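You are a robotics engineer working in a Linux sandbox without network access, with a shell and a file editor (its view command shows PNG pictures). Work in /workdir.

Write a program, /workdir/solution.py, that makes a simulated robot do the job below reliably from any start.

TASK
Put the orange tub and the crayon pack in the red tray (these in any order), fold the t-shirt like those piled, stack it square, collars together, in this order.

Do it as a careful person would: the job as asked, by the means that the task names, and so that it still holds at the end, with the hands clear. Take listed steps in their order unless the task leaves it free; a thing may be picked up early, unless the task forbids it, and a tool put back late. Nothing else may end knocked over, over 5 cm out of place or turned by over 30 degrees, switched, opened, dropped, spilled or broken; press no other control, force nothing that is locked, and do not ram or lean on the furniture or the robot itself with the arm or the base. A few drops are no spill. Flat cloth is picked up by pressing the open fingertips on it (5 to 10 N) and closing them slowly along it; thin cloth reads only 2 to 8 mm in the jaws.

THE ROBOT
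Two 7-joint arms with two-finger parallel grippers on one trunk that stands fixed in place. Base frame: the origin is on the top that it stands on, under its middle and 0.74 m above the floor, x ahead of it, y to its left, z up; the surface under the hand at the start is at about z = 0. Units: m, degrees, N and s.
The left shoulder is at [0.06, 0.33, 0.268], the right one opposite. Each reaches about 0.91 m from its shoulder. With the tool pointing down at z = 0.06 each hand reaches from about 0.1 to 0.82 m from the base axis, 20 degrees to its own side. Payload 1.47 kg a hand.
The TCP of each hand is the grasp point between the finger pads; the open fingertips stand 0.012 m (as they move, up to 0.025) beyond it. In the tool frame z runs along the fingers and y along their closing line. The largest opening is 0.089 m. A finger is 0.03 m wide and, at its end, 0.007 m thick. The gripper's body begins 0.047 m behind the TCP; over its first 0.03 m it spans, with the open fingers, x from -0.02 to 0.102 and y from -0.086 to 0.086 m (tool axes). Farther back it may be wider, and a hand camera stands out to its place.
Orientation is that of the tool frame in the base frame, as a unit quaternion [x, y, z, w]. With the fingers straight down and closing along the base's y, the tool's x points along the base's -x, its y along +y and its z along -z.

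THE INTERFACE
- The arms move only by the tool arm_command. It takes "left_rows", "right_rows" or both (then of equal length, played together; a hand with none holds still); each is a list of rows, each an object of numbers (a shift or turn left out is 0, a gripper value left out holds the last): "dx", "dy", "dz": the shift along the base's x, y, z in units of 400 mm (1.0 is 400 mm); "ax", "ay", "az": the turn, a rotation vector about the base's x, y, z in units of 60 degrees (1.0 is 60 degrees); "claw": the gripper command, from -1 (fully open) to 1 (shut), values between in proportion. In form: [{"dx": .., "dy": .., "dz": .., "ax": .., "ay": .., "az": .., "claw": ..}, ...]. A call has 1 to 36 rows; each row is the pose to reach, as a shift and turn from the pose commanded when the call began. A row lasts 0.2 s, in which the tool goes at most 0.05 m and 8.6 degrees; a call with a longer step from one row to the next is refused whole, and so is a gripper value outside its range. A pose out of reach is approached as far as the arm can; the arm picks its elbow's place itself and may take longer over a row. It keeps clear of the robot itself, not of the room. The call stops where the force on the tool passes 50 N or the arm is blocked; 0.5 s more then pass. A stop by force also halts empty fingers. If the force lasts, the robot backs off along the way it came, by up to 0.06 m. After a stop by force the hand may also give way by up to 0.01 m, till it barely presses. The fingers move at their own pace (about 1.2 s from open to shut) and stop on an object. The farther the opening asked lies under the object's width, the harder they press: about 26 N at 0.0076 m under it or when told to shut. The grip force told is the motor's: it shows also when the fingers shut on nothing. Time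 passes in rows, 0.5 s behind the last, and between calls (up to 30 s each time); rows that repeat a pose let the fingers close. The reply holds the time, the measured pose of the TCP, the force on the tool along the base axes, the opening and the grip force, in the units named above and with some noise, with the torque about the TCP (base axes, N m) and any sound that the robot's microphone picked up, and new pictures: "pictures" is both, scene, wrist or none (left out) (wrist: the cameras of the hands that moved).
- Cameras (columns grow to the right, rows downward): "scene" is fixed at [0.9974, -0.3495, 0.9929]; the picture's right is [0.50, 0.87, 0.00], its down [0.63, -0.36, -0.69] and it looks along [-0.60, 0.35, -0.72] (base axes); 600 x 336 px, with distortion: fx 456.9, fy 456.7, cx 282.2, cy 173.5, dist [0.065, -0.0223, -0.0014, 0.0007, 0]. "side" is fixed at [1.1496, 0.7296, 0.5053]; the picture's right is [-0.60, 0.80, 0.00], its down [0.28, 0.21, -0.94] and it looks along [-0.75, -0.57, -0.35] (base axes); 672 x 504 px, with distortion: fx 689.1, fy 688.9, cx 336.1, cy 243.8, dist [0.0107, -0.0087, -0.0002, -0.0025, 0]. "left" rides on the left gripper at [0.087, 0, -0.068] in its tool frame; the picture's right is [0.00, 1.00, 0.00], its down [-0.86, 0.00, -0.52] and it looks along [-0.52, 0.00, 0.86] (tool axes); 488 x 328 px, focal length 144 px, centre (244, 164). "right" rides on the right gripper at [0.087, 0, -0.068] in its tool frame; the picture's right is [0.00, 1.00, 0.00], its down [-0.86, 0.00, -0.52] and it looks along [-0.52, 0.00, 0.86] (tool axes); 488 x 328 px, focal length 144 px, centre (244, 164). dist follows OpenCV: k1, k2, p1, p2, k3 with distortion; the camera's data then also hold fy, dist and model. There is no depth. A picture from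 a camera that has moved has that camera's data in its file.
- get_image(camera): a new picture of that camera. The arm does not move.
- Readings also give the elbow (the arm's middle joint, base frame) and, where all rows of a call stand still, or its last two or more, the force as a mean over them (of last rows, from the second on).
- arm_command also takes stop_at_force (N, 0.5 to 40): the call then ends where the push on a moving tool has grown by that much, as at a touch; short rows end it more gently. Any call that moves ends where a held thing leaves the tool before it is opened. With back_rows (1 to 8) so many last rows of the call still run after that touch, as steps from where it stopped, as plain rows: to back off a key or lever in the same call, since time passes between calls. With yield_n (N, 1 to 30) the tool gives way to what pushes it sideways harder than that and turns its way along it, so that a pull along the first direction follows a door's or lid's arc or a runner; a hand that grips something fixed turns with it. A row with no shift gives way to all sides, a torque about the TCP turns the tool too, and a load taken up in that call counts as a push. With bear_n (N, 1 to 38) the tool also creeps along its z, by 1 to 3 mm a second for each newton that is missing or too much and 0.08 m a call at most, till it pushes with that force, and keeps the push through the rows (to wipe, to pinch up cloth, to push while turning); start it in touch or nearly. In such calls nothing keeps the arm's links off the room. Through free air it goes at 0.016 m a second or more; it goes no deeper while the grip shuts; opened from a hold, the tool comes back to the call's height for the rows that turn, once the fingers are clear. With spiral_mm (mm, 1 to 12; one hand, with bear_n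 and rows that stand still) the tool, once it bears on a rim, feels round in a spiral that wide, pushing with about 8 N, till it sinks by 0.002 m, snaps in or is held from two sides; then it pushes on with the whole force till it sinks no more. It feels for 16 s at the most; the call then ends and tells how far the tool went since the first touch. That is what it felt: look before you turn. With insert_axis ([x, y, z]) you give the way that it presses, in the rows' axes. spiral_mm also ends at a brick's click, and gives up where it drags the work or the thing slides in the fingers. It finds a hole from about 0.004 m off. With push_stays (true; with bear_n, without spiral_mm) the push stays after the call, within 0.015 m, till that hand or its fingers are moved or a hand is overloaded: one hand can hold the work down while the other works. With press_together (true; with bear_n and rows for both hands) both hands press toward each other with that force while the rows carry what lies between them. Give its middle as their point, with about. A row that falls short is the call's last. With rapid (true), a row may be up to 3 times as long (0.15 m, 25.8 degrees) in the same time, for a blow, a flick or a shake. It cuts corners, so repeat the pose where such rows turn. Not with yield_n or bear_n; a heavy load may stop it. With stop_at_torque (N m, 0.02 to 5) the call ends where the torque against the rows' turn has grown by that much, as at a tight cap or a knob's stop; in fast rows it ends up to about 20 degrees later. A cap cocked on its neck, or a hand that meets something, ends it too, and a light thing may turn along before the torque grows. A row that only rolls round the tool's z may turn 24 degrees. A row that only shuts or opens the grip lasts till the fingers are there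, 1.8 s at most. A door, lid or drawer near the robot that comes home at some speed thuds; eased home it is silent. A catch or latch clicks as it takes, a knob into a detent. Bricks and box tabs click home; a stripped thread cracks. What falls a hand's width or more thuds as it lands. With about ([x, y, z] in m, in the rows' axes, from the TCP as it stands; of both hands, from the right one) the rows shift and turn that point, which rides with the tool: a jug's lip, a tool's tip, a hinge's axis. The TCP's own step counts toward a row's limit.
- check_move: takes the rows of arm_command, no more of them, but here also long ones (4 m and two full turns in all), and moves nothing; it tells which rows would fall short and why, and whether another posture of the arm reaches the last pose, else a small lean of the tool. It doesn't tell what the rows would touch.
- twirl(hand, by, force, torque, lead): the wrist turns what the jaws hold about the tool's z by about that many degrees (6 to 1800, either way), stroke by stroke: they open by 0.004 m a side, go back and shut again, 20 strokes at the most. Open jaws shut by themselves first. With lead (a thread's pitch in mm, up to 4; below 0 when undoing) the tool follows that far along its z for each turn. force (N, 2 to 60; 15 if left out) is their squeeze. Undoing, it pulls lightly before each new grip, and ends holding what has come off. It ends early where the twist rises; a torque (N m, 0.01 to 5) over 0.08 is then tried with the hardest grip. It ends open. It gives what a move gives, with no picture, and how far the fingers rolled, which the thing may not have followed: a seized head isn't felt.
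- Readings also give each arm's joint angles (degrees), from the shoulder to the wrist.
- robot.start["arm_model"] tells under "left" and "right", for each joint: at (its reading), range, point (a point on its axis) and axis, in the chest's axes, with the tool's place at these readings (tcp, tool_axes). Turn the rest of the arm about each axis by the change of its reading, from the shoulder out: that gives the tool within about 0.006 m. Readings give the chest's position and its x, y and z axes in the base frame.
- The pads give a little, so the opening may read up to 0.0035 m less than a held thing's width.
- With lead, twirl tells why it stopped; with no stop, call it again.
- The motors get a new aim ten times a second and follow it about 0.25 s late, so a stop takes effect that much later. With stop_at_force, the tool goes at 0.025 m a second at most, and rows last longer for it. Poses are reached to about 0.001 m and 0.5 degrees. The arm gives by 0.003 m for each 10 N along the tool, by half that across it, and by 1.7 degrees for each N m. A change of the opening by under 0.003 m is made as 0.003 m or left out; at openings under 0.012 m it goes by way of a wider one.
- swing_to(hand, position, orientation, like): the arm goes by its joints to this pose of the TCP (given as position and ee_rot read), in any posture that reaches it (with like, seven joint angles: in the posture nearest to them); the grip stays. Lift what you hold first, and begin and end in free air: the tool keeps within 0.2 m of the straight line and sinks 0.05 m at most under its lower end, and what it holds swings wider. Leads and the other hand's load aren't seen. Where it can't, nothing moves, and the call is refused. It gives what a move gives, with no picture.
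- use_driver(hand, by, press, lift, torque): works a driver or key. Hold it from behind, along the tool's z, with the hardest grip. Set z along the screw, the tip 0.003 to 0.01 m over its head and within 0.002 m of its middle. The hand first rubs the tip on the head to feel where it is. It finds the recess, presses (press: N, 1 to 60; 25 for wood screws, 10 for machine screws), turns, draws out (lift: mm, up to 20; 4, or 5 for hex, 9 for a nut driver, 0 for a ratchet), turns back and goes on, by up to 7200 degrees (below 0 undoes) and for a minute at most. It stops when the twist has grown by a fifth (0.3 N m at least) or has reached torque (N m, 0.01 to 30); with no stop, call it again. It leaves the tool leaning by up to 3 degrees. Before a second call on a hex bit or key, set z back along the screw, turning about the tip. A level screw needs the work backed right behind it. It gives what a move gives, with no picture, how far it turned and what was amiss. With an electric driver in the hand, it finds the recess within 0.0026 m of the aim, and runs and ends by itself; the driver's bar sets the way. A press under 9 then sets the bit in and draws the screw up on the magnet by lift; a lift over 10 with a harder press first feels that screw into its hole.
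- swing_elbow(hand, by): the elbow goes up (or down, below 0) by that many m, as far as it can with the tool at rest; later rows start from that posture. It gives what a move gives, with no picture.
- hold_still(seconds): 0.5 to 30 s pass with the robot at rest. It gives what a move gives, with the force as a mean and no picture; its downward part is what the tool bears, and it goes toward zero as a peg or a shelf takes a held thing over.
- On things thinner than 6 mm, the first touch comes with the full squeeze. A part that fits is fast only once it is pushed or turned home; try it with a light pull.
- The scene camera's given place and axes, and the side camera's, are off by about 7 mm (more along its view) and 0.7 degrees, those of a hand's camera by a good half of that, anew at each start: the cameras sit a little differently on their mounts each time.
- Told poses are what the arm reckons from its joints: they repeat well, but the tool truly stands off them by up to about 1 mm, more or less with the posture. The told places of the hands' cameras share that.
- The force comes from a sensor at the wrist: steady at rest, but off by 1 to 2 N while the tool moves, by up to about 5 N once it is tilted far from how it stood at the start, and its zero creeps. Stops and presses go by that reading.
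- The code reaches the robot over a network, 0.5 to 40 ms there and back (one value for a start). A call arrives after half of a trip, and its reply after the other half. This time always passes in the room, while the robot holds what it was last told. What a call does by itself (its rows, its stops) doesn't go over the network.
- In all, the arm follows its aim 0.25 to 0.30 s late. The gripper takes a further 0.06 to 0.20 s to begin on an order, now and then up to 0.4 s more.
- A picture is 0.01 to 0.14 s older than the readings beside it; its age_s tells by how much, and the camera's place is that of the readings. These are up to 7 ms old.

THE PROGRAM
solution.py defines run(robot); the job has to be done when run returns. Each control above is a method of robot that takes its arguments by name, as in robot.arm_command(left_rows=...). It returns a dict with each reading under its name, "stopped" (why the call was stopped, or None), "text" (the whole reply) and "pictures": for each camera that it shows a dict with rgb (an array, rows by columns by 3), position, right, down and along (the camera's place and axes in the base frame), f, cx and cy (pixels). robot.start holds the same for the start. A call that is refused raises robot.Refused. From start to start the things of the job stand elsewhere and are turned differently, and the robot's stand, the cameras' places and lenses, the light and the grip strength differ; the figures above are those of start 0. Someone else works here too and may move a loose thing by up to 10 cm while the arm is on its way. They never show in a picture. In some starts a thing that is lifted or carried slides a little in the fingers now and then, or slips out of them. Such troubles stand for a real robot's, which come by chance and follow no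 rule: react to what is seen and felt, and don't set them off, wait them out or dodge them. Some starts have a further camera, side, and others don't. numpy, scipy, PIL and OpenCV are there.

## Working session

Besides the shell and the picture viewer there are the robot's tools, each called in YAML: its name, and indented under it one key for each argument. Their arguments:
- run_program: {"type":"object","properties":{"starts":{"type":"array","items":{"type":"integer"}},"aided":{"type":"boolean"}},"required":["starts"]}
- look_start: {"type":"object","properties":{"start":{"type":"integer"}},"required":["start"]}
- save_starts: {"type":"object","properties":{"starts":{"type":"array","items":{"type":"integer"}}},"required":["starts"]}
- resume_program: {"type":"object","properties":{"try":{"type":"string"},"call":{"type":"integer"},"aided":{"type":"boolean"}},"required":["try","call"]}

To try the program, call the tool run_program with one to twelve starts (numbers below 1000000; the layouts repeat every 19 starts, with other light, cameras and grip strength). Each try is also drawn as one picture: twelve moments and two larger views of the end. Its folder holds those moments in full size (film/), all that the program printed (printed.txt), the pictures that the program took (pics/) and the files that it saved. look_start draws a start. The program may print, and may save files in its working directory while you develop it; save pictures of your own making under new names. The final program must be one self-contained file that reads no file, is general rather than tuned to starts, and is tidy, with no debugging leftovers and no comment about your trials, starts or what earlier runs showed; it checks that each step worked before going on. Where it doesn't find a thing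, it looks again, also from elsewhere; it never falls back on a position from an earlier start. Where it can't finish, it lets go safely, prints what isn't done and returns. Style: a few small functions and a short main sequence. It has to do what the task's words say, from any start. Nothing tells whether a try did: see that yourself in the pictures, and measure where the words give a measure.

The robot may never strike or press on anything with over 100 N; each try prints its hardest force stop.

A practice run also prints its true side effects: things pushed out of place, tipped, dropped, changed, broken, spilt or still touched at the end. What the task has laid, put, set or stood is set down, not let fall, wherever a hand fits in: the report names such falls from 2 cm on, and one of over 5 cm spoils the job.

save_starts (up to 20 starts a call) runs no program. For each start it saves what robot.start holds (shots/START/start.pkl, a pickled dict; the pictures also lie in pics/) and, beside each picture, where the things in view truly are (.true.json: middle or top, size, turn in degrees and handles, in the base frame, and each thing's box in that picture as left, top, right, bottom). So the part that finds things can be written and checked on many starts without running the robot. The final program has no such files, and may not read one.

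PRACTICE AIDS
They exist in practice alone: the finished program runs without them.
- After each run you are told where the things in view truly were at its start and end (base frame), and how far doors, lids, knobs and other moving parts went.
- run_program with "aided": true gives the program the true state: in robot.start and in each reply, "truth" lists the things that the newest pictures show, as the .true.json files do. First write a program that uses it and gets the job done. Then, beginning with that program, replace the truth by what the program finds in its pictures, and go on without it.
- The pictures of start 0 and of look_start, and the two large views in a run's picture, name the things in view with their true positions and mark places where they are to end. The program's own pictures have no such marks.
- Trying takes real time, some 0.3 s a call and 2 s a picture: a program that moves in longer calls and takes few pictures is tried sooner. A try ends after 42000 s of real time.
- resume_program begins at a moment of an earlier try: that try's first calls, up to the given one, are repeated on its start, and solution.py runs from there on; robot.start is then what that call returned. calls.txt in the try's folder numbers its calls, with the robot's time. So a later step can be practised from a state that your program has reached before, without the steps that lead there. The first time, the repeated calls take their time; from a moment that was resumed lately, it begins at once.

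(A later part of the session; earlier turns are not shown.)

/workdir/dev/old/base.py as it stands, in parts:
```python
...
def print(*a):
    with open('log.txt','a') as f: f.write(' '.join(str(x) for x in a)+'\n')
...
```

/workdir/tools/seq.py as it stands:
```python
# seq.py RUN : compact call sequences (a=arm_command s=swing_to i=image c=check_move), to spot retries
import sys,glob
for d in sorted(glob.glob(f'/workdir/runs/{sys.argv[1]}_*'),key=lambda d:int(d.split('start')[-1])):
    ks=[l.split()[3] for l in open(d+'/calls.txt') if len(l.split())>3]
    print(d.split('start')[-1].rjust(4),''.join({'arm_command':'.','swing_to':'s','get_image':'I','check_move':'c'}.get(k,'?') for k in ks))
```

run_program:
  starts: [100,101,102,103,104,105,106,116,117,65000,424242,777001]

```text
start 100: the program ran to its end; ended at 204 s after 133 calls; force stops 0; side effects: none; picture: runs/038_start100/film.png
truly, at the start (base frame, m): orange tub middle [0.314, 0.127, 0.021], turned 100.0 degrees; odds tray top [0.156, 0.085, 0.004], turned 135.0 degrees; crayon pack middle [0.254, -0.128, 0.011], turned 96.0 degrees; blue t-shirt middle [0.452, 0.326, 0.002], its own corners (two of the hem, then the upper outer ends) [[0.498, 0.045, 0.002], [0.733, 0.28, 0.002], [0.549, 0.586, 0.003], [0.192, 0.229, 0.003]], the middle of its top edge [0.308, 0.47, 0.002], 100% lying open; red tray middle [0.156, 0.085, 0.015], turned 135.0 degrees
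truly, at the end (base frame, m): orange tub middle [0.126, 0.116, 0.025], turned 99.0 degrees; odds tray top [0.156, 0.086, 0.004], turned 135.0 degrees; crayon pack middle [0.176, 0.063, 0.015], turned 135.0 degrees; blue t-shirt middle [0.758, 0.555, 0.052], its own corners (two of the hem, then the upper outer ends) [[0.681, 0.591, 0.043], [0.691, 0.637, 0.043], [0.711, 0.533, 0.051], [0.759, 0.601, 0.043]], the middle of its top edge [0.667, 0.63, 0.047], 30% lying open; red tray middle [0.156, 0.086, 0.015], turned 135.0 degrees

start 101: the program ran to its end; ended at 199 s after 124 calls; force stops 0; side effects: none; picture: runs/038_start101/film.png
truly, at the start (base frame, m): orange tub middle [0.282, 0.012, 0.021], turned 17.0 degrees; odds tray top [0.156, 0.085, 0.004], turned 135.0 degrees; crayon pack middle [0.42, 0.053, 0.011], turned -31.0 degrees; blue t-shirt middle [0.452, 0.326, 0.002], its own corners (two of the hem, then the upper outer ends) [[0.498, 0.045, 0.002], [0.733, 0.28, 0.002], [0.549, 0.586, 0.003], [0.192, 0.229, 0.003]], the middle of its top edge [0.308, 0.47, 0.002], 100% lying open; red tray middle [0.156, 0.085, 0.015], turned 135.0 degrees
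truly, at the end (base frame, m): orange tub middle [0.127, 0.115, 0.025], turned 18.0 degrees; odds tray top [0.156, 0.086, 0.004], turned 135.0 degrees; crayon pack middle [0.181, 0.06, 0.015], turned -45.0 degrees; blue t-shirt middle [0.733, 0.633, 0.052], its own corners (two of the hem, then the upper outer ends) [[0.654, 0.688, 0.043], [0.673, 0.704, 0.043], [0.682, 0.613, 0.051], [0.744, 0.687, 0.043]], the middle of its top edge [0.654, 0.715, 0.045], 29% lying open; red tray middle [0.156, 0.086, 0.015], turned 135.0 degrees

start 102: the program ran to its end; ended at 194 s after 123 calls; force stops 0; side effects: none; picture: runs/038_start102/film.png
truly, at the start (base frame, m): orange tub middle [0.294, -0.102, 0.021], turned -87.0 degrees; odds tray top [0.156, 0.085, 0.004], turned 135.0 degrees; crayon pack middle [0.355, -0.007, 0.011], turned 173.0 degrees; blue t-shirt middle [0.428, 0.323, 0.002], its own corners (two of the hem, then the upper outer ends) [[0.471, 0.041, 0.002], [0.709, 0.274, 0.002], [0.528, 0.582, 0.003], [0.167, 0.229, 0.003]], the middle of its top edge [0.286, 0.468, 0.002], 100% lying open; red tray middle [0.156, 0.085, 0.015], turned 135.0 degrees
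truly, at the end (base frame, m): orange tub middle [0.123, 0.117, 0.025], turned -87.0 degrees; odds tray top [0.156, 0.085, 0.004], turned 135.0 degrees; crayon pack middle [0.179, 0.061, 0.015], turned 135.0 degrees; blue t-shirt middle [0.794, 0.502, 0.053], its own corners (two of the hem, then the upper outer ends) [[0.744, 0.555, 0.044], [0.749, 0.588, 0.045], [0.742, 0.495, 0.051], [0.805, 0.561, 0.043]], the middle of its top edge [0.706, 0.579, 0.043], 28% lying open; red tray middle [0.156, 0.085, 0.015], turned 135.0 degrees

start 103: the program ran to its end; ended at 190 s after 123 calls; force stops 0; side effects: none; picture: runs/038_start103/film.png
truly, at the start (base frame, m): orange tub middle [0.401, 0.014, 0.021], turned -92.0 degrees; odds tray top [0.156, 0.085, 0.004], turned 135.0 degrees; crayon pack middle [0.309, -0.066, 0.011], turned -31.0 degrees; blue t-shirt middle [0.452, 0.326, 0.002], its own corners (two of the hem, then the upper outer ends) [[0.498, 0.045, 0.002], [0.733, 0.28, 0.002], [0.549, 0.586, 0.003], [0.192, 0.229, 0.003]], the middle of its top edge [0.308, 0.47, 0.002], 100% lying open; red tray middle [0.156, 0.085, 0.015], turned 135.0 degrees
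truly, at the end (base frame, m): orange tub middle [0.122, 0.12, 0.025], turned -92.0 degrees; odds tray top [0.156, 0.086, 0.004], turned 135.0 degrees; crayon pack middle [0.178, 0.062, 0.015], turned -45.0 degrees; blue t-shirt middle [0.811, 0.536, 0.052], its own corners (two of the hem, then the upper outer ends) [[0.728, 0.567, 0.043], [0.737, 0.598, 0.043], [0.77, 0.505, 0.051], [0.806, 0.591, 0.043]], the middle of its top edge [0.709, 0.587, 0.043], 29% lying open; red tray middle [0.156, 0.086, 0.015], turned 135.0 degrees

start 104: the program ran to its end; ended at 199 s after 124 calls; force stops 0; side effects: none; picture: runs/038_start104/film.png
truly, at the start (base frame, m): orange tub middle [0.425, -0.014, 0.021], turned 84.0 degrees; odds tray top [0.156, 0.085, 0.004], turned 135.0 degrees; crayon pack middle [0.122, -0.103, 0.011], turned 119.0 degrees; blue t-shirt middle [0.455, 0.283, 0.002], its own corners (two of the hem, then the upper outer ends) [[0.504, 0.002, 0.002], [0.737, 0.24, 0.002], [0.55, 0.543, 0.003], [0.197, 0.183, 0.003]], the middle of its top edge [0.31, 0.425, 0.002], 100% lying open; red tray middle [0.156, 0.085, 0.015], turned 135.0 degrees
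truly, at the end (base frame, m): orange tub middle [0.128, 0.116, 0.025], turned 84.0 degrees; odds tray top [0.156, 0.086, 0.004], turned 135.0 degrees; crayon pack middle [0.178, 0.062, 0.015], turned 135.0 degrees; blue t-shirt middle [0.719, 0.603, 0.052], its own corners (two of the hem, then the upper outer ends) [[0.677, 0.674, 0.043], [0.702, 0.696, 0.043], [0.668, 0.604, 0.051], [0.742, 0.652, 0.043]], the middle of its top edge [0.675, 0.71, 0.044], 30% lying open; folded blue t-shirt middle [0.71, 0.609, 0.031], turned 25.0 degrees; folded blue t-shirt middle [0.71, 0.618, 0.01], turned 23.0 degrees; red tray middle [0.156, 0.086, 0.015], turned 135.0 degrees

start 105: the program ran to its end; ended at 204 s after 133 calls; force stops 0; side effects: none; picture: runs/038_start105/film.png
truly, at the start (base frame, m): orange tub middle [0.356, -0.005, 0.021], turned -144.0 degrees; odds tray top [0.156, 0.085, 0.004], turned 135.0 degrees; crayon pack middle [0.257, -0.129, 0.011], turned 19.0 degrees; blue t-shirt middle [0.456, 0.276, 0.002], its own corners (two of the hem, then the upper outer ends) [[0.505, -0.005, 0.002], [0.738, 0.232, 0.002], [0.552, 0.536, 0.003], [0.198, 0.176, 0.003]], the middle of its top edge [0.312, 0.418, 0.002], 100% lying open; red tray middle [0.156, 0.085, 0.015], turned 135.0 degrees
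truly, at the end (base frame, m): orange tub middle [0.122, 0.118, 0.025], turned -144.0 degrees; odds tray top [0.156, 0.086, 0.004], turned 135.0 degrees; crayon pack middle [0.179, 0.058, 0.015], turned -45.0 degrees; blue t-shirt middle [0.799, 0.563, 0.054], its own corners (two of the hem, then the upper outer ends) [[0.71, 0.591, 0.043], [0.717, 0.617, 0.043], [0.764, 0.524, 0.056], [0.787, 0.615, 0.043]], the middle of its top edge [0.696, 0.605, 0.043], 28% lying open; red tray middle [0.156, 0.086, 0.015], turned 135.0 degrees

start 106: the program ran to its end; ended at 194 s after 124 calls; force stops 0; side effects: none; picture: runs/038_start106/film.png
truly, at the start (base frame, m): orange tub middle [0.248, 0.146, 0.021], turned -84.0 degrees; odds tray top [0.156, 0.085, 0.004], turned 135.0 degrees; crayon pack middle [0.305, 0.015, 0.011], turned -71.0 degrees; blue t-shirt middle [0.452, 0.326, 0.002], its own corners (two of the hem, then the upper outer ends) [[0.498, 0.045, 0.002], [0.733, 0.28, 0.002], [0.549, 0.586, 0.003], [0.192, 0.229, 0.003]], the middle of its top edge [0.308, 0.47, 0.002], 100% lying open; red tray middle [0.156, 0.085, 0.015], turned 135.0 degrees
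truly, at the end (base frame, m): orange tub middle [0.126, 0.115, 0.025], turned -158.0 degrees; odds tray top [0.156, 0.086, 0.004], turned 135.0 degrees; crayon pack middle [0.18, 0.06, 0.015], turned -45.0 degrees; blue t-shirt middle [0.77, 0.597, 0.053], its own corners (two of the hem, then the upper outer ends) [[0.711, 0.659, 0.043], [0.722, 0.683, 0.043], [0.723, 0.581, 0.051], [0.781, 0.65, 0.043]], the middle of its top edge [0.695, 0.685, 0.043], 29% lying open; folded blue t-shirt middle [0.76, 0.6, 0.031], turned 41.0 degrees; folded blue t-shirt middle [0.759, 0.614, 0.01], turned 39.0 degrees; red tray middle [0.156, 0.086, 0.015], turned 135.0 degrees

start 116: the program ran to its end; ended at 190 s after 124 calls; force stops 0; side effects: none; picture: runs/038_start116/film.png
truly, at the start (base frame, m): orange tub middle [0.344, -0.029, 0.021], turned 140.0 degrees; odds tray top [0.156, 0.085, 0.004], turned 135.0 degrees; crayon pack middle [0.134, -0.064, 0.011], turned -87.0 degrees; blue t-shirt middle [0.44, 0.292, 0.002], its own corners (two of the hem, then the upper outer ends) [[0.49, 0.011, 0.002], [0.722, 0.249, 0.002], [0.535, 0.553, 0.003], [0.182, 0.192, 0.003]], the middle of its top edge [0.295, 0.434, 0.002], 100% lying open; red tray middle [0.156, 0.085, 0.015], turned 135.0 degrees; folded blue t-shirt middle [0.759, 0.508, 0.031], turned 38.0 degrees
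truly, at the end (base frame, m): orange tub middle [0.126, 0.115, 0.025], turned 140.0 degrees; odds tray top [0.156, 0.086, 0.004], turned 135.0 degrees; crayon pack middle [0.177, 0.06, 0.015], turned -45.0 degrees; blue t-shirt middle [0.765, 0.5, 0.052], its own corners (two of the hem, then the upper outer ends) [[0.7, 0.566, 0.043], [0.725, 0.588, 0.043], [0.712, 0.488, 0.051], [0.78, 0.552, 0.043]], the middle of its top edge [0.702, 0.597, 0.049], 29% lying open; folded blue t-shirt middle [0.76, 0.506, 0.031], turned 37.0 degrees; folded blue t-shirt middle [0.762, 0.523, 0.01], turned 36.0 degrees; red tray middle [0.156, 0.086, 0.015], turned 135.0 degrees

start 117: the program ran to its end; ended at 225 s after 150 calls; force stops 0; side effects: none; picture: runs/038_start117/film.png
truly, at the start (base frame, m): orange tub middle [0.316, 0.031, 0.021], turned -147.0 degrees; odds tray top [0.156, 0.085, 0.004], turned 135.0 degrees; crayon pack middle [0.261, -0.139, 0.011], turned 136.0 degrees; blue t-shirt middle [0.419, 0.307, 0.002], its own corners (two of the hem, then the upper outer ends) [[0.454, 0.023, 0.002], [0.699, 0.249, 0.002], [0.527, 0.562, 0.002], [0.156, 0.22, 0.003]], the middle of its top edge [0.282, 0.456, 0.002], 100% lying open; red tray middle [0.156, 0.085, 0.015], turned 135.0 degrees; folded blue t-shirt middle [0.773, 0.546, 0.031], turned 24.0 degrees; folded blue t-shirt middle [0.775, 0.556, 0.01], turned 22.0 degrees
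truly, at the end (base frame, m): orange tub middle [0.124, 0.118, 0.025], turned -147.0 degrees; odds tray top [0.156, 0.085, 0.004], turned 135.0 degrees; crayon pack middle [0.179, 0.061, 0.015], turned 135.0 degrees; blue t-shirt middle [0.781, 0.54, 0.052], its own corners (two of the hem, then the upper outer ends) [[0.726, 0.619, 0.043], [0.764, 0.631, 0.043], [0.734, 0.534, 0.051], [0.806, 0.591, 0.043]], the middle of its top edge [0.738, 0.646, 0.046], 30% lying open; folded blue t-shirt middle [0.774, 0.543, 0.031], turned 24.0 degrees; folded blue t-shirt middle [0.774, 0.551, 0.01], turned 22.0 degrees; red tray middle [0.156, 0.085, 0.015], turned 135.0 degrees

start 65000: the program ran to its end; ended at 216 s after 134 calls; force stops 0; side effects: none; picture: runs/038_start65000/film.png
truly, at the start (base frame, m): orange tub middle [0.369, 0.062, 0.021], turned -66.0 degrees; odds tray top [0.156, 0.085, 0.004], turned 135.0 degrees; crayon pack middle [0.093, -0.078, 0.011], turned -64.0 degrees; blue t-shirt middle [0.452, 0.326, 0.002], its own corners (two of the hem, then the upper outer ends) [[0.498, 0.045, 0.002], [0.733, 0.28, 0.002], [0.549, 0.586, 0.003], [0.192, 0.229, 0.003]], the middle of its top edge [0.308, 0.47, 0.002], 100% lying open; red tray middle [0.156, 0.085, 0.015], turned 135.0 degrees
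truly, at the end (base frame, m): orange tub middle [0.123, 0.116, 0.025], turned -67.0 degrees; odds tray top [0.156, 0.085, 0.004], turned 135.0 degrees; crayon pack middle [0.175, 0.062, 0.015], turned -46.0 degrees; blue t-shirt middle [0.793, 0.519, 0.052], its own corners (two of the hem, then the upper outer ends) [[0.76, 0.607, 0.043], [0.782, 0.613, 0.043], [0.738, 0.529, 0.051], [0.831, 0.564, 0.043]], the middle of its top edge [0.768, 0.63, 0.05], 28% lying open; red tray middle [0.156, 0.085, 0.015], turned 135.0 degrees

start 424242: the program ran to its end; ended at 192 s after 124 calls; force stops 0; side effects: none; picture: runs/038_start424242/film.png
truly, at the start (base frame, m): orange tub middle [0.356, -0.005, 0.021], turned -144.0 degrees; odds tray top [0.156, 0.085, 0.004], turned 135.0 degrees; crayon pack middle [0.257, -0.129, 0.011], turned 19.0 degrees; blue t-shirt middle [0.456, 0.276, 0.002], its own corners (two of the hem, then the upper outer ends) [[0.505, -0.005, 0.002], [0.738, 0.232, 0.002], [0.552, 0.536, 0.003], [0.198, 0.176, 0.003]], the middle of its top edge [0.312, 0.418, 0.002], 100% lying open; red tray middle [0.156, 0.085, 0.015], turned 135.0 degrees
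truly, at the end (base frame, m): orange tub middle [0.118, 0.117, 0.025], turned -144.0 degrees; odds tray top [0.156, 0.085, 0.004], turned 135.0 degrees; crayon pack middle [0.176, 0.06, 0.015], turned -45.0 degrees; blue t-shirt middle [0.797, 0.561, 0.053], its own corners (two of the hem, then the upper outer ends) [[0.71, 0.586, 0.043], [0.715, 0.612, 0.043], [0.762, 0.524, 0.051], [0.778, 0.612, 0.043]], the middle of its top edge [0.692, 0.608, 0.044], 29% lying open; red tray middle [0.156, 0.085, 0.015], turned 135.0 degrees

start 777001: the program ran to its end; ended at 210 s after 133 calls; force stops 0; side effects: none; picture: runs/038_start777001/film.png
truly, at the start (base frame, m): orange tub middle [0.449, -0.013, 0.021], turned 57.0 degrees; odds tray top [0.156, 0.085, 0.004], turned 135.0 degrees; crayon pack middle [0.273, -0.136, 0.011], turned -156.0 degrees; blue t-shirt middle [0.452, 0.326, 0.002], its own corners (two of the hem, then the upper outer ends) [[0.498, 0.045, 0.002], [0.733, 0.28, 0.002], [0.549, 0.586, 0.003], [0.192, 0.229, 0.003]], the middle of its top edge [0.308, 0.47, 0.002], 100% lying open; folded blue t-shirt middle [0.78, 0.567, 0.031], turned 28.0 degrees; folded blue t-shirt middle [0.783, 0.579, 0.01], turned 25.0 degrees; red tray middle [0.156, 0.085, 0.015], turned 135.0 degrees
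truly, at the end (base frame, m): orange tub middle [0.125, 0.115, 0.025], turned 55.0 degrees; odds tray top [0.156, 0.085, 0.004], turned 135.0 degrees; crayon pack middle [0.176, 0.063, 0.015], turned 135.0 degrees; blue t-shirt middle [0.796, 0.564, 0.053], its own corners (two of the hem, then the upper outer ends) [[0.746, 0.645, 0.043], [0.755, 0.653, 0.043], [0.74, 0.574, 0.052], [0.841, 0.604, 0.043]], the middle of its top edge [0.737, 0.658, 0.047], 28% lying open; folded blue t-shirt middle [0.782, 0.568, 0.031], turned 27.0 degrees; folded blue t-shirt middle [0.783, 0.58, 0.01], turned 26.0 degrees; red tray middle [0.156, 0.085, 0.015], turned 135.0 degrees
```

```bash
cd /workdir; cat runs/038_*/printed.txt; python3 tools/seq.py 038; python3 tools/fres.py 038
```

```text
 100 ss.Ic.Ic.I.......Ic.Ic.I.......I..s.Is.I..........s.I..s.I..s.I.......s.I........s.I.s.Is.I............s...........s.I..s.Is......s.I
 101 ss.Ic.Ic.I.......Ic.Ic.I.......I..s.Is.I..........s.I..s.I..s.I........s.I.s.Is.I.............s...........s.I..s.Is......s.I
 102 ss.Ic.Ic.I.......Ic.Ic.I.......I..s.Is.I..........s.I..s.I..s.I........s.I.s.Is.I............s...........s.I..s.Is......s.I
 103 ss.Ic.Ic.I.......Ic.Ic.I.......I..s.Is.I..........s.I..s.I..s.I........s.I.s.Is.I............s...........s.I..s.Is......s.I
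 104 ss.Ic.Ic.I.......Ic.Ic.I.......I..s.Is.I...........s.I..s.I..s.I........s.I.s.Is.I............s...........s.I..s.Is......s.I
 105 ss.Ic.Ic.I.......Ic.Ic.I.......I..s.Is.I..........s.I..s.I..s.I.......s.I........s.I.s.Is.I............s...........s.I..s.Is......s.I
 106 ss.Ic.Ic.I.......Ic.Ic.I.......I..s.Is.I..........s.I..s.I..s.I........s.I.s.Is.I.............s...........s.I..s.Is......s.I
 116 ss.Ic.Ic.I.......Ic.Ic.I.......I..s.Is.I...........s.I..s.I..s.I........s.I.s.Is.I............s...........s.I..s.Is......s.I
 117 ss.Ic.Ic.I.......Ic.Ic.I.......I..s.Is.I..........s.I..s.I..s.I.......s.I.......s.I........s.I.s.Is.I...................s...........s.I..s.Is......s.I
65000 ss.Ic.Ic.I.......Ic.Ic.I.......I..s.Is.I..........s.I..s.I..s.I.......s.I........s.I.s.Is.I.............s...........s.I..s.Is......s.I
424242 ss.Ic.Ic.I.......Ic.Ic.I.......I..s.Is.I..........s.I..s.I..s.I........s.I.s.Is.I.............s...........s.I..s.Is......s.I
777001 ss.Ic.Ic.I.......Ic.Ic.I.......I..s.Is.I..........s.I..s.I..s.I.......s.I........s.I.s.Is.I............s...........s.I..s.Is......s.I
 100 pile [179. 215.] stack u  -99   95 v -113  117 size [194. 230.] | end size [195. 234.] home off 1 mm -1 deg pics 5 3
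 101 pile [180. 217.] stack u  -92   96 v -107  119 size [188. 226.] | end size [192. 231.] home off 6 mm 0 deg pics 4 3
 102 pile [180. 217.] stack u  -92   97 v -110  116 size [190. 226.] | end size [191. 233.] home off 3 mm 1 deg pics 4 3
 103 pile [180. 218.] stack u  -94   97 v -114  113 size [191. 226.] | end size [190. 230.] home off 2 mm -1 deg pics 4 3
 104 pile [180. 217.] stack u  -95   97 v -113  115 size [192. 228.] | end size [195. 232.] home off 5 mm 0 deg pics 4 3
 105 pile [180. 217.] stack u  -92   95 v -107  122 size [187. 229.] | end size [191. 236.] home off 7 mm 1 deg pics 5 3
 106 pile [180. 217.] stack u  -92  101 v -111  113 size [193. 224.] | end size [194. 229.] home off 4 mm -0 deg pics 4 3
 116 pile [179. 217.] stack u  -94   97 v -112  115 size [190. 227.] | end size [192. 230.] home off 1 mm -2 deg pics 4 3
 117 pile [180. 217.] stack u  -94  101 v -109  118 size [196. 227.] | end size [197. 232.] home off 3 mm -0 deg pics 6 3
65000 pile [180. 217.] stack u  -90   96 v -112  116 size [186. 229.] | end size [188. 231.] home off 3 mm -2 deg pics 5 3
424242 pile [181. 218.] stack u  -93   99 v -114  114 size [192. 229.] | end size [195. 235.] home off 5 mm -0 deg pics 4 3
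777001 pile [181. 217.] stack u  -84  101 v -115  115 size [185. 229.] | end size [189. 232.] home off 12 mm -0 deg pics 5 3
```

```bash
cd /workdir; python3 - <<'E'
import glob
for d in sorted(glob.glob('runs/03[2378]_*')):
    try: C=[l.split() for l in open(d+'/calls.txt') if len(l.split())>3]
    except: continue
    k=''.join({'arm_command':'.','swing_to':'s','get_image':'I','check_move':'c'}.get(c[3],'?') for c in C); t=[float(c[1]) for c in C]
    import re
    m=re.search(r'\.\.s\.I\.\.s\.I((?:\.{7,8}s\.I)+)',k[48:])
    if not m: print(d,'?'); continue
    i=48+m.start(1); out=[]
    for g in re.findall(r'\.{7,8}s\.I',m.group(1)):
        n=len(g)-3; out.append(' '.join('%.1f'%(t[i+j]-t[i+j-1]) for j in range(1,n-2))); i+=len(g)
    print(d[5:].ljust(18),' | '.join(out))
E
```

```text
032_start69        1.9 1.9 4.8 1.0 0.8
032_start70        1.9 1.9 4.4 1.1 0.7
032_start71        1.9 1.9 4.7 1.1 0.9
032_start72        1.9 2.0 4.8 1.0 1.6
032_start73        1.9 2.5 4.7 1.1 1.5
032_start74        1.8 2.5 4.6 1.1 1.0
032_start75        1.8 2.0 5.1 1.2 0.7
032_start76        1.8 2.6 5.2 1.1 0.7
032_start77        1.9 1.9 1.6 1.2 | 1.9 2.0 3.9 1.0 0.7
032_start78        2.0 1.9 1.7 1.2 | 1.9 2.0 3.7 1.0 0.8
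032_start79        1.9 2.5 4.5 1.2 0.7
032_start80        1.9 1.9 5.1 1.0 1.0
033_start1003      1.9 1.9 5.4 0.9 0.8
033_start20417     1.8 2.0 1.6 1.2 | 1.8 2.0 4.3 1.1 0.7
033_start31337     1.9 2.5 4.9 1.1 0.7
033_start555555    1.8 1.9 5.0 1.0 0.7
033_start81        1.9 2.5 4.6 1.1 1.0
033_start82        1.9 2.0 5.0 1.0 0.9
033_start83        1.9 1.9 4.4 1.1 0.8
033_start84        1.8 2.5 1.5 1.2 | 1.8 2.1 4.7 1.1 0.9
033_start85        1.8 2.0 4.8 1.0 0.8
033_start86        1.9 2.0 4.8 1.2 1.6
033_start87        1.9 1.9 4.9 1.0 0.8
033_start987654    1.9 2.0 4.8 1.0 1.0
037_start88        1.9 1.9 5.0 1.1 0.7
037_start89        1.8 2.0 4.1 1.0 0.7
037_start90        1.9 1.9 4.9 1.1 0.8
037_start91        1.9 1.9 4.8 1.1 0.8
037_start92        1.9 2.0 4.7 1.2 0.7
037_start93        1.9 2.0 4.4 1.0 1.8
037_start94        1.9 1.9 4.6 1.1 0.9
037_start95        1.9 2.4 5.2 1.2 0.7
037_start96        1.9 2.0 4.5 1.1 1.5
037_start99        1.8 2.0 1.5 1.3 | 1.9 2.0 2.3 1.2 | 1.9 2.0 3.0 1.1 1.6
038_start100       1.9 2.0 1.5 1.2 | 1.9 1.9 4.0 1.1 0.8
038_start101       1.9 1.9 5.0 1.0 1.6
038_start102       1.8 2.0 4.4 1.0 0.8
038_start103       1.8 2.0 4.8 1.0 0.7
038_start104       1.9 1.9 4.8 1.0 0.8
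038_start105       1.9 2.6 1.7 1.1 | 1.8 2.6 4.3 1.1 0.7
038_start106       1.9 2.0 5.5 0.9 0.9
038_start116       1.9 1.9 4.3 1.0 0.8
038_start117       1.8 2.6 1.6 1.2 | 2.0 2.5 2.3 1.2 | 1.9 2.6 3.0 1.0 0.8
038_start424242    1.7 2.1 4.9 1.1 0.8
038_start65000     1.9 2.0 1.4 1.2 | 1.9 2.0 4.1 1.0 0.8
038_start777001    1.9 2.5 1.4 1.3 | 1.8 2.5 4.4 1.1 1.0
```

View /workdir/out/a.png

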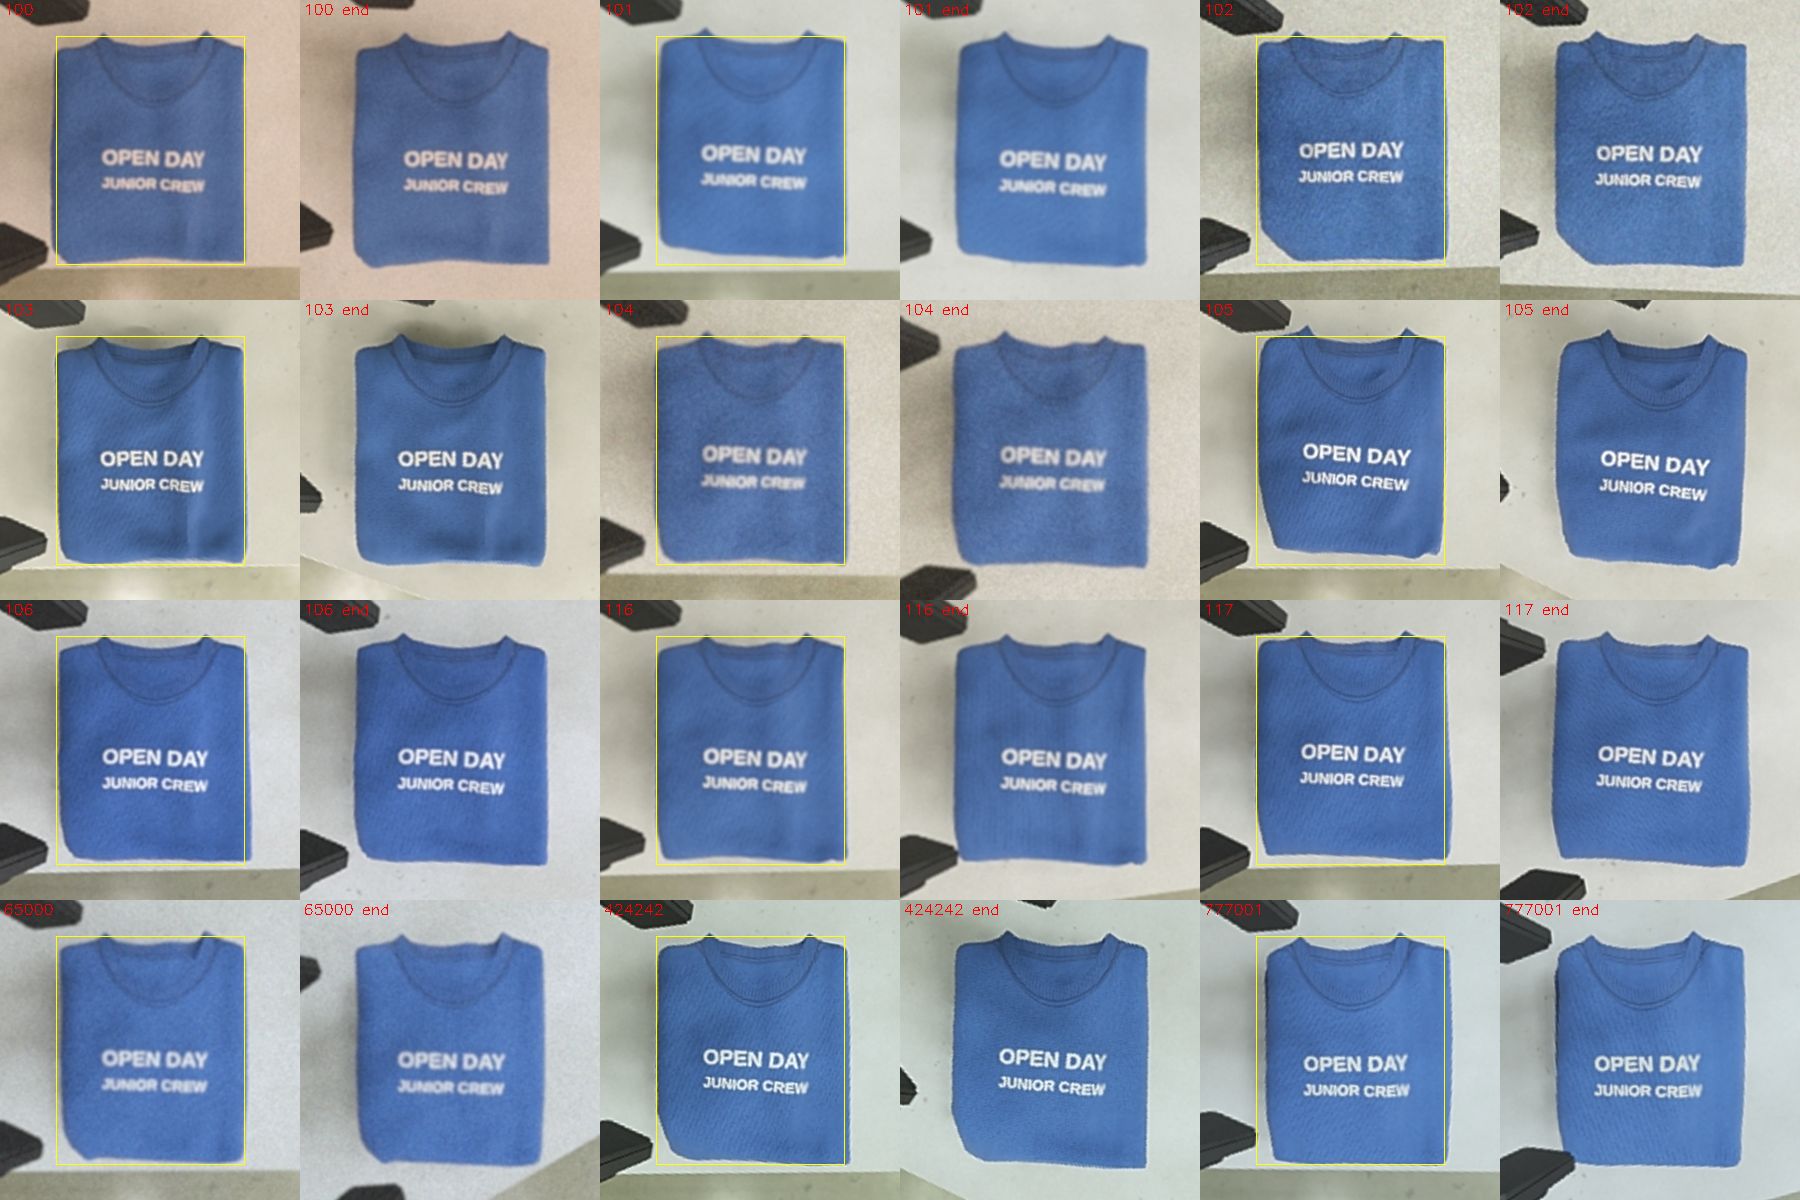

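View /workdir/runs/038_start105/film.png

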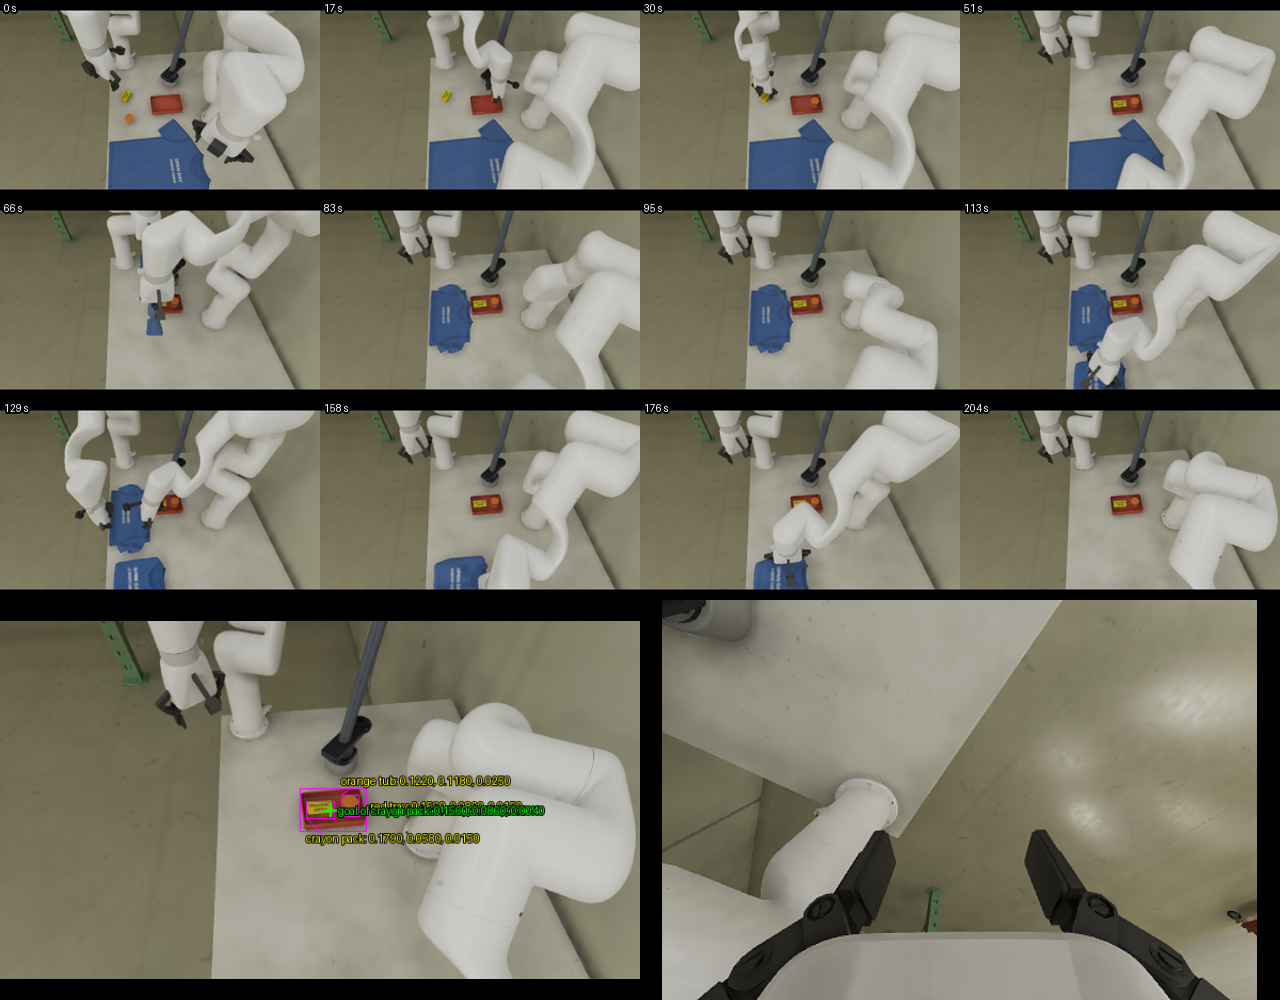

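```bash
cd /workdir; cmp solution.py runs/038_start105/solution.py && cmp solution.py runs/037_start88/solution.py && echo "solution.py is the tested file"; wc -l solution.py
```

```text
solution.py is the tested file
801 solution.py
```

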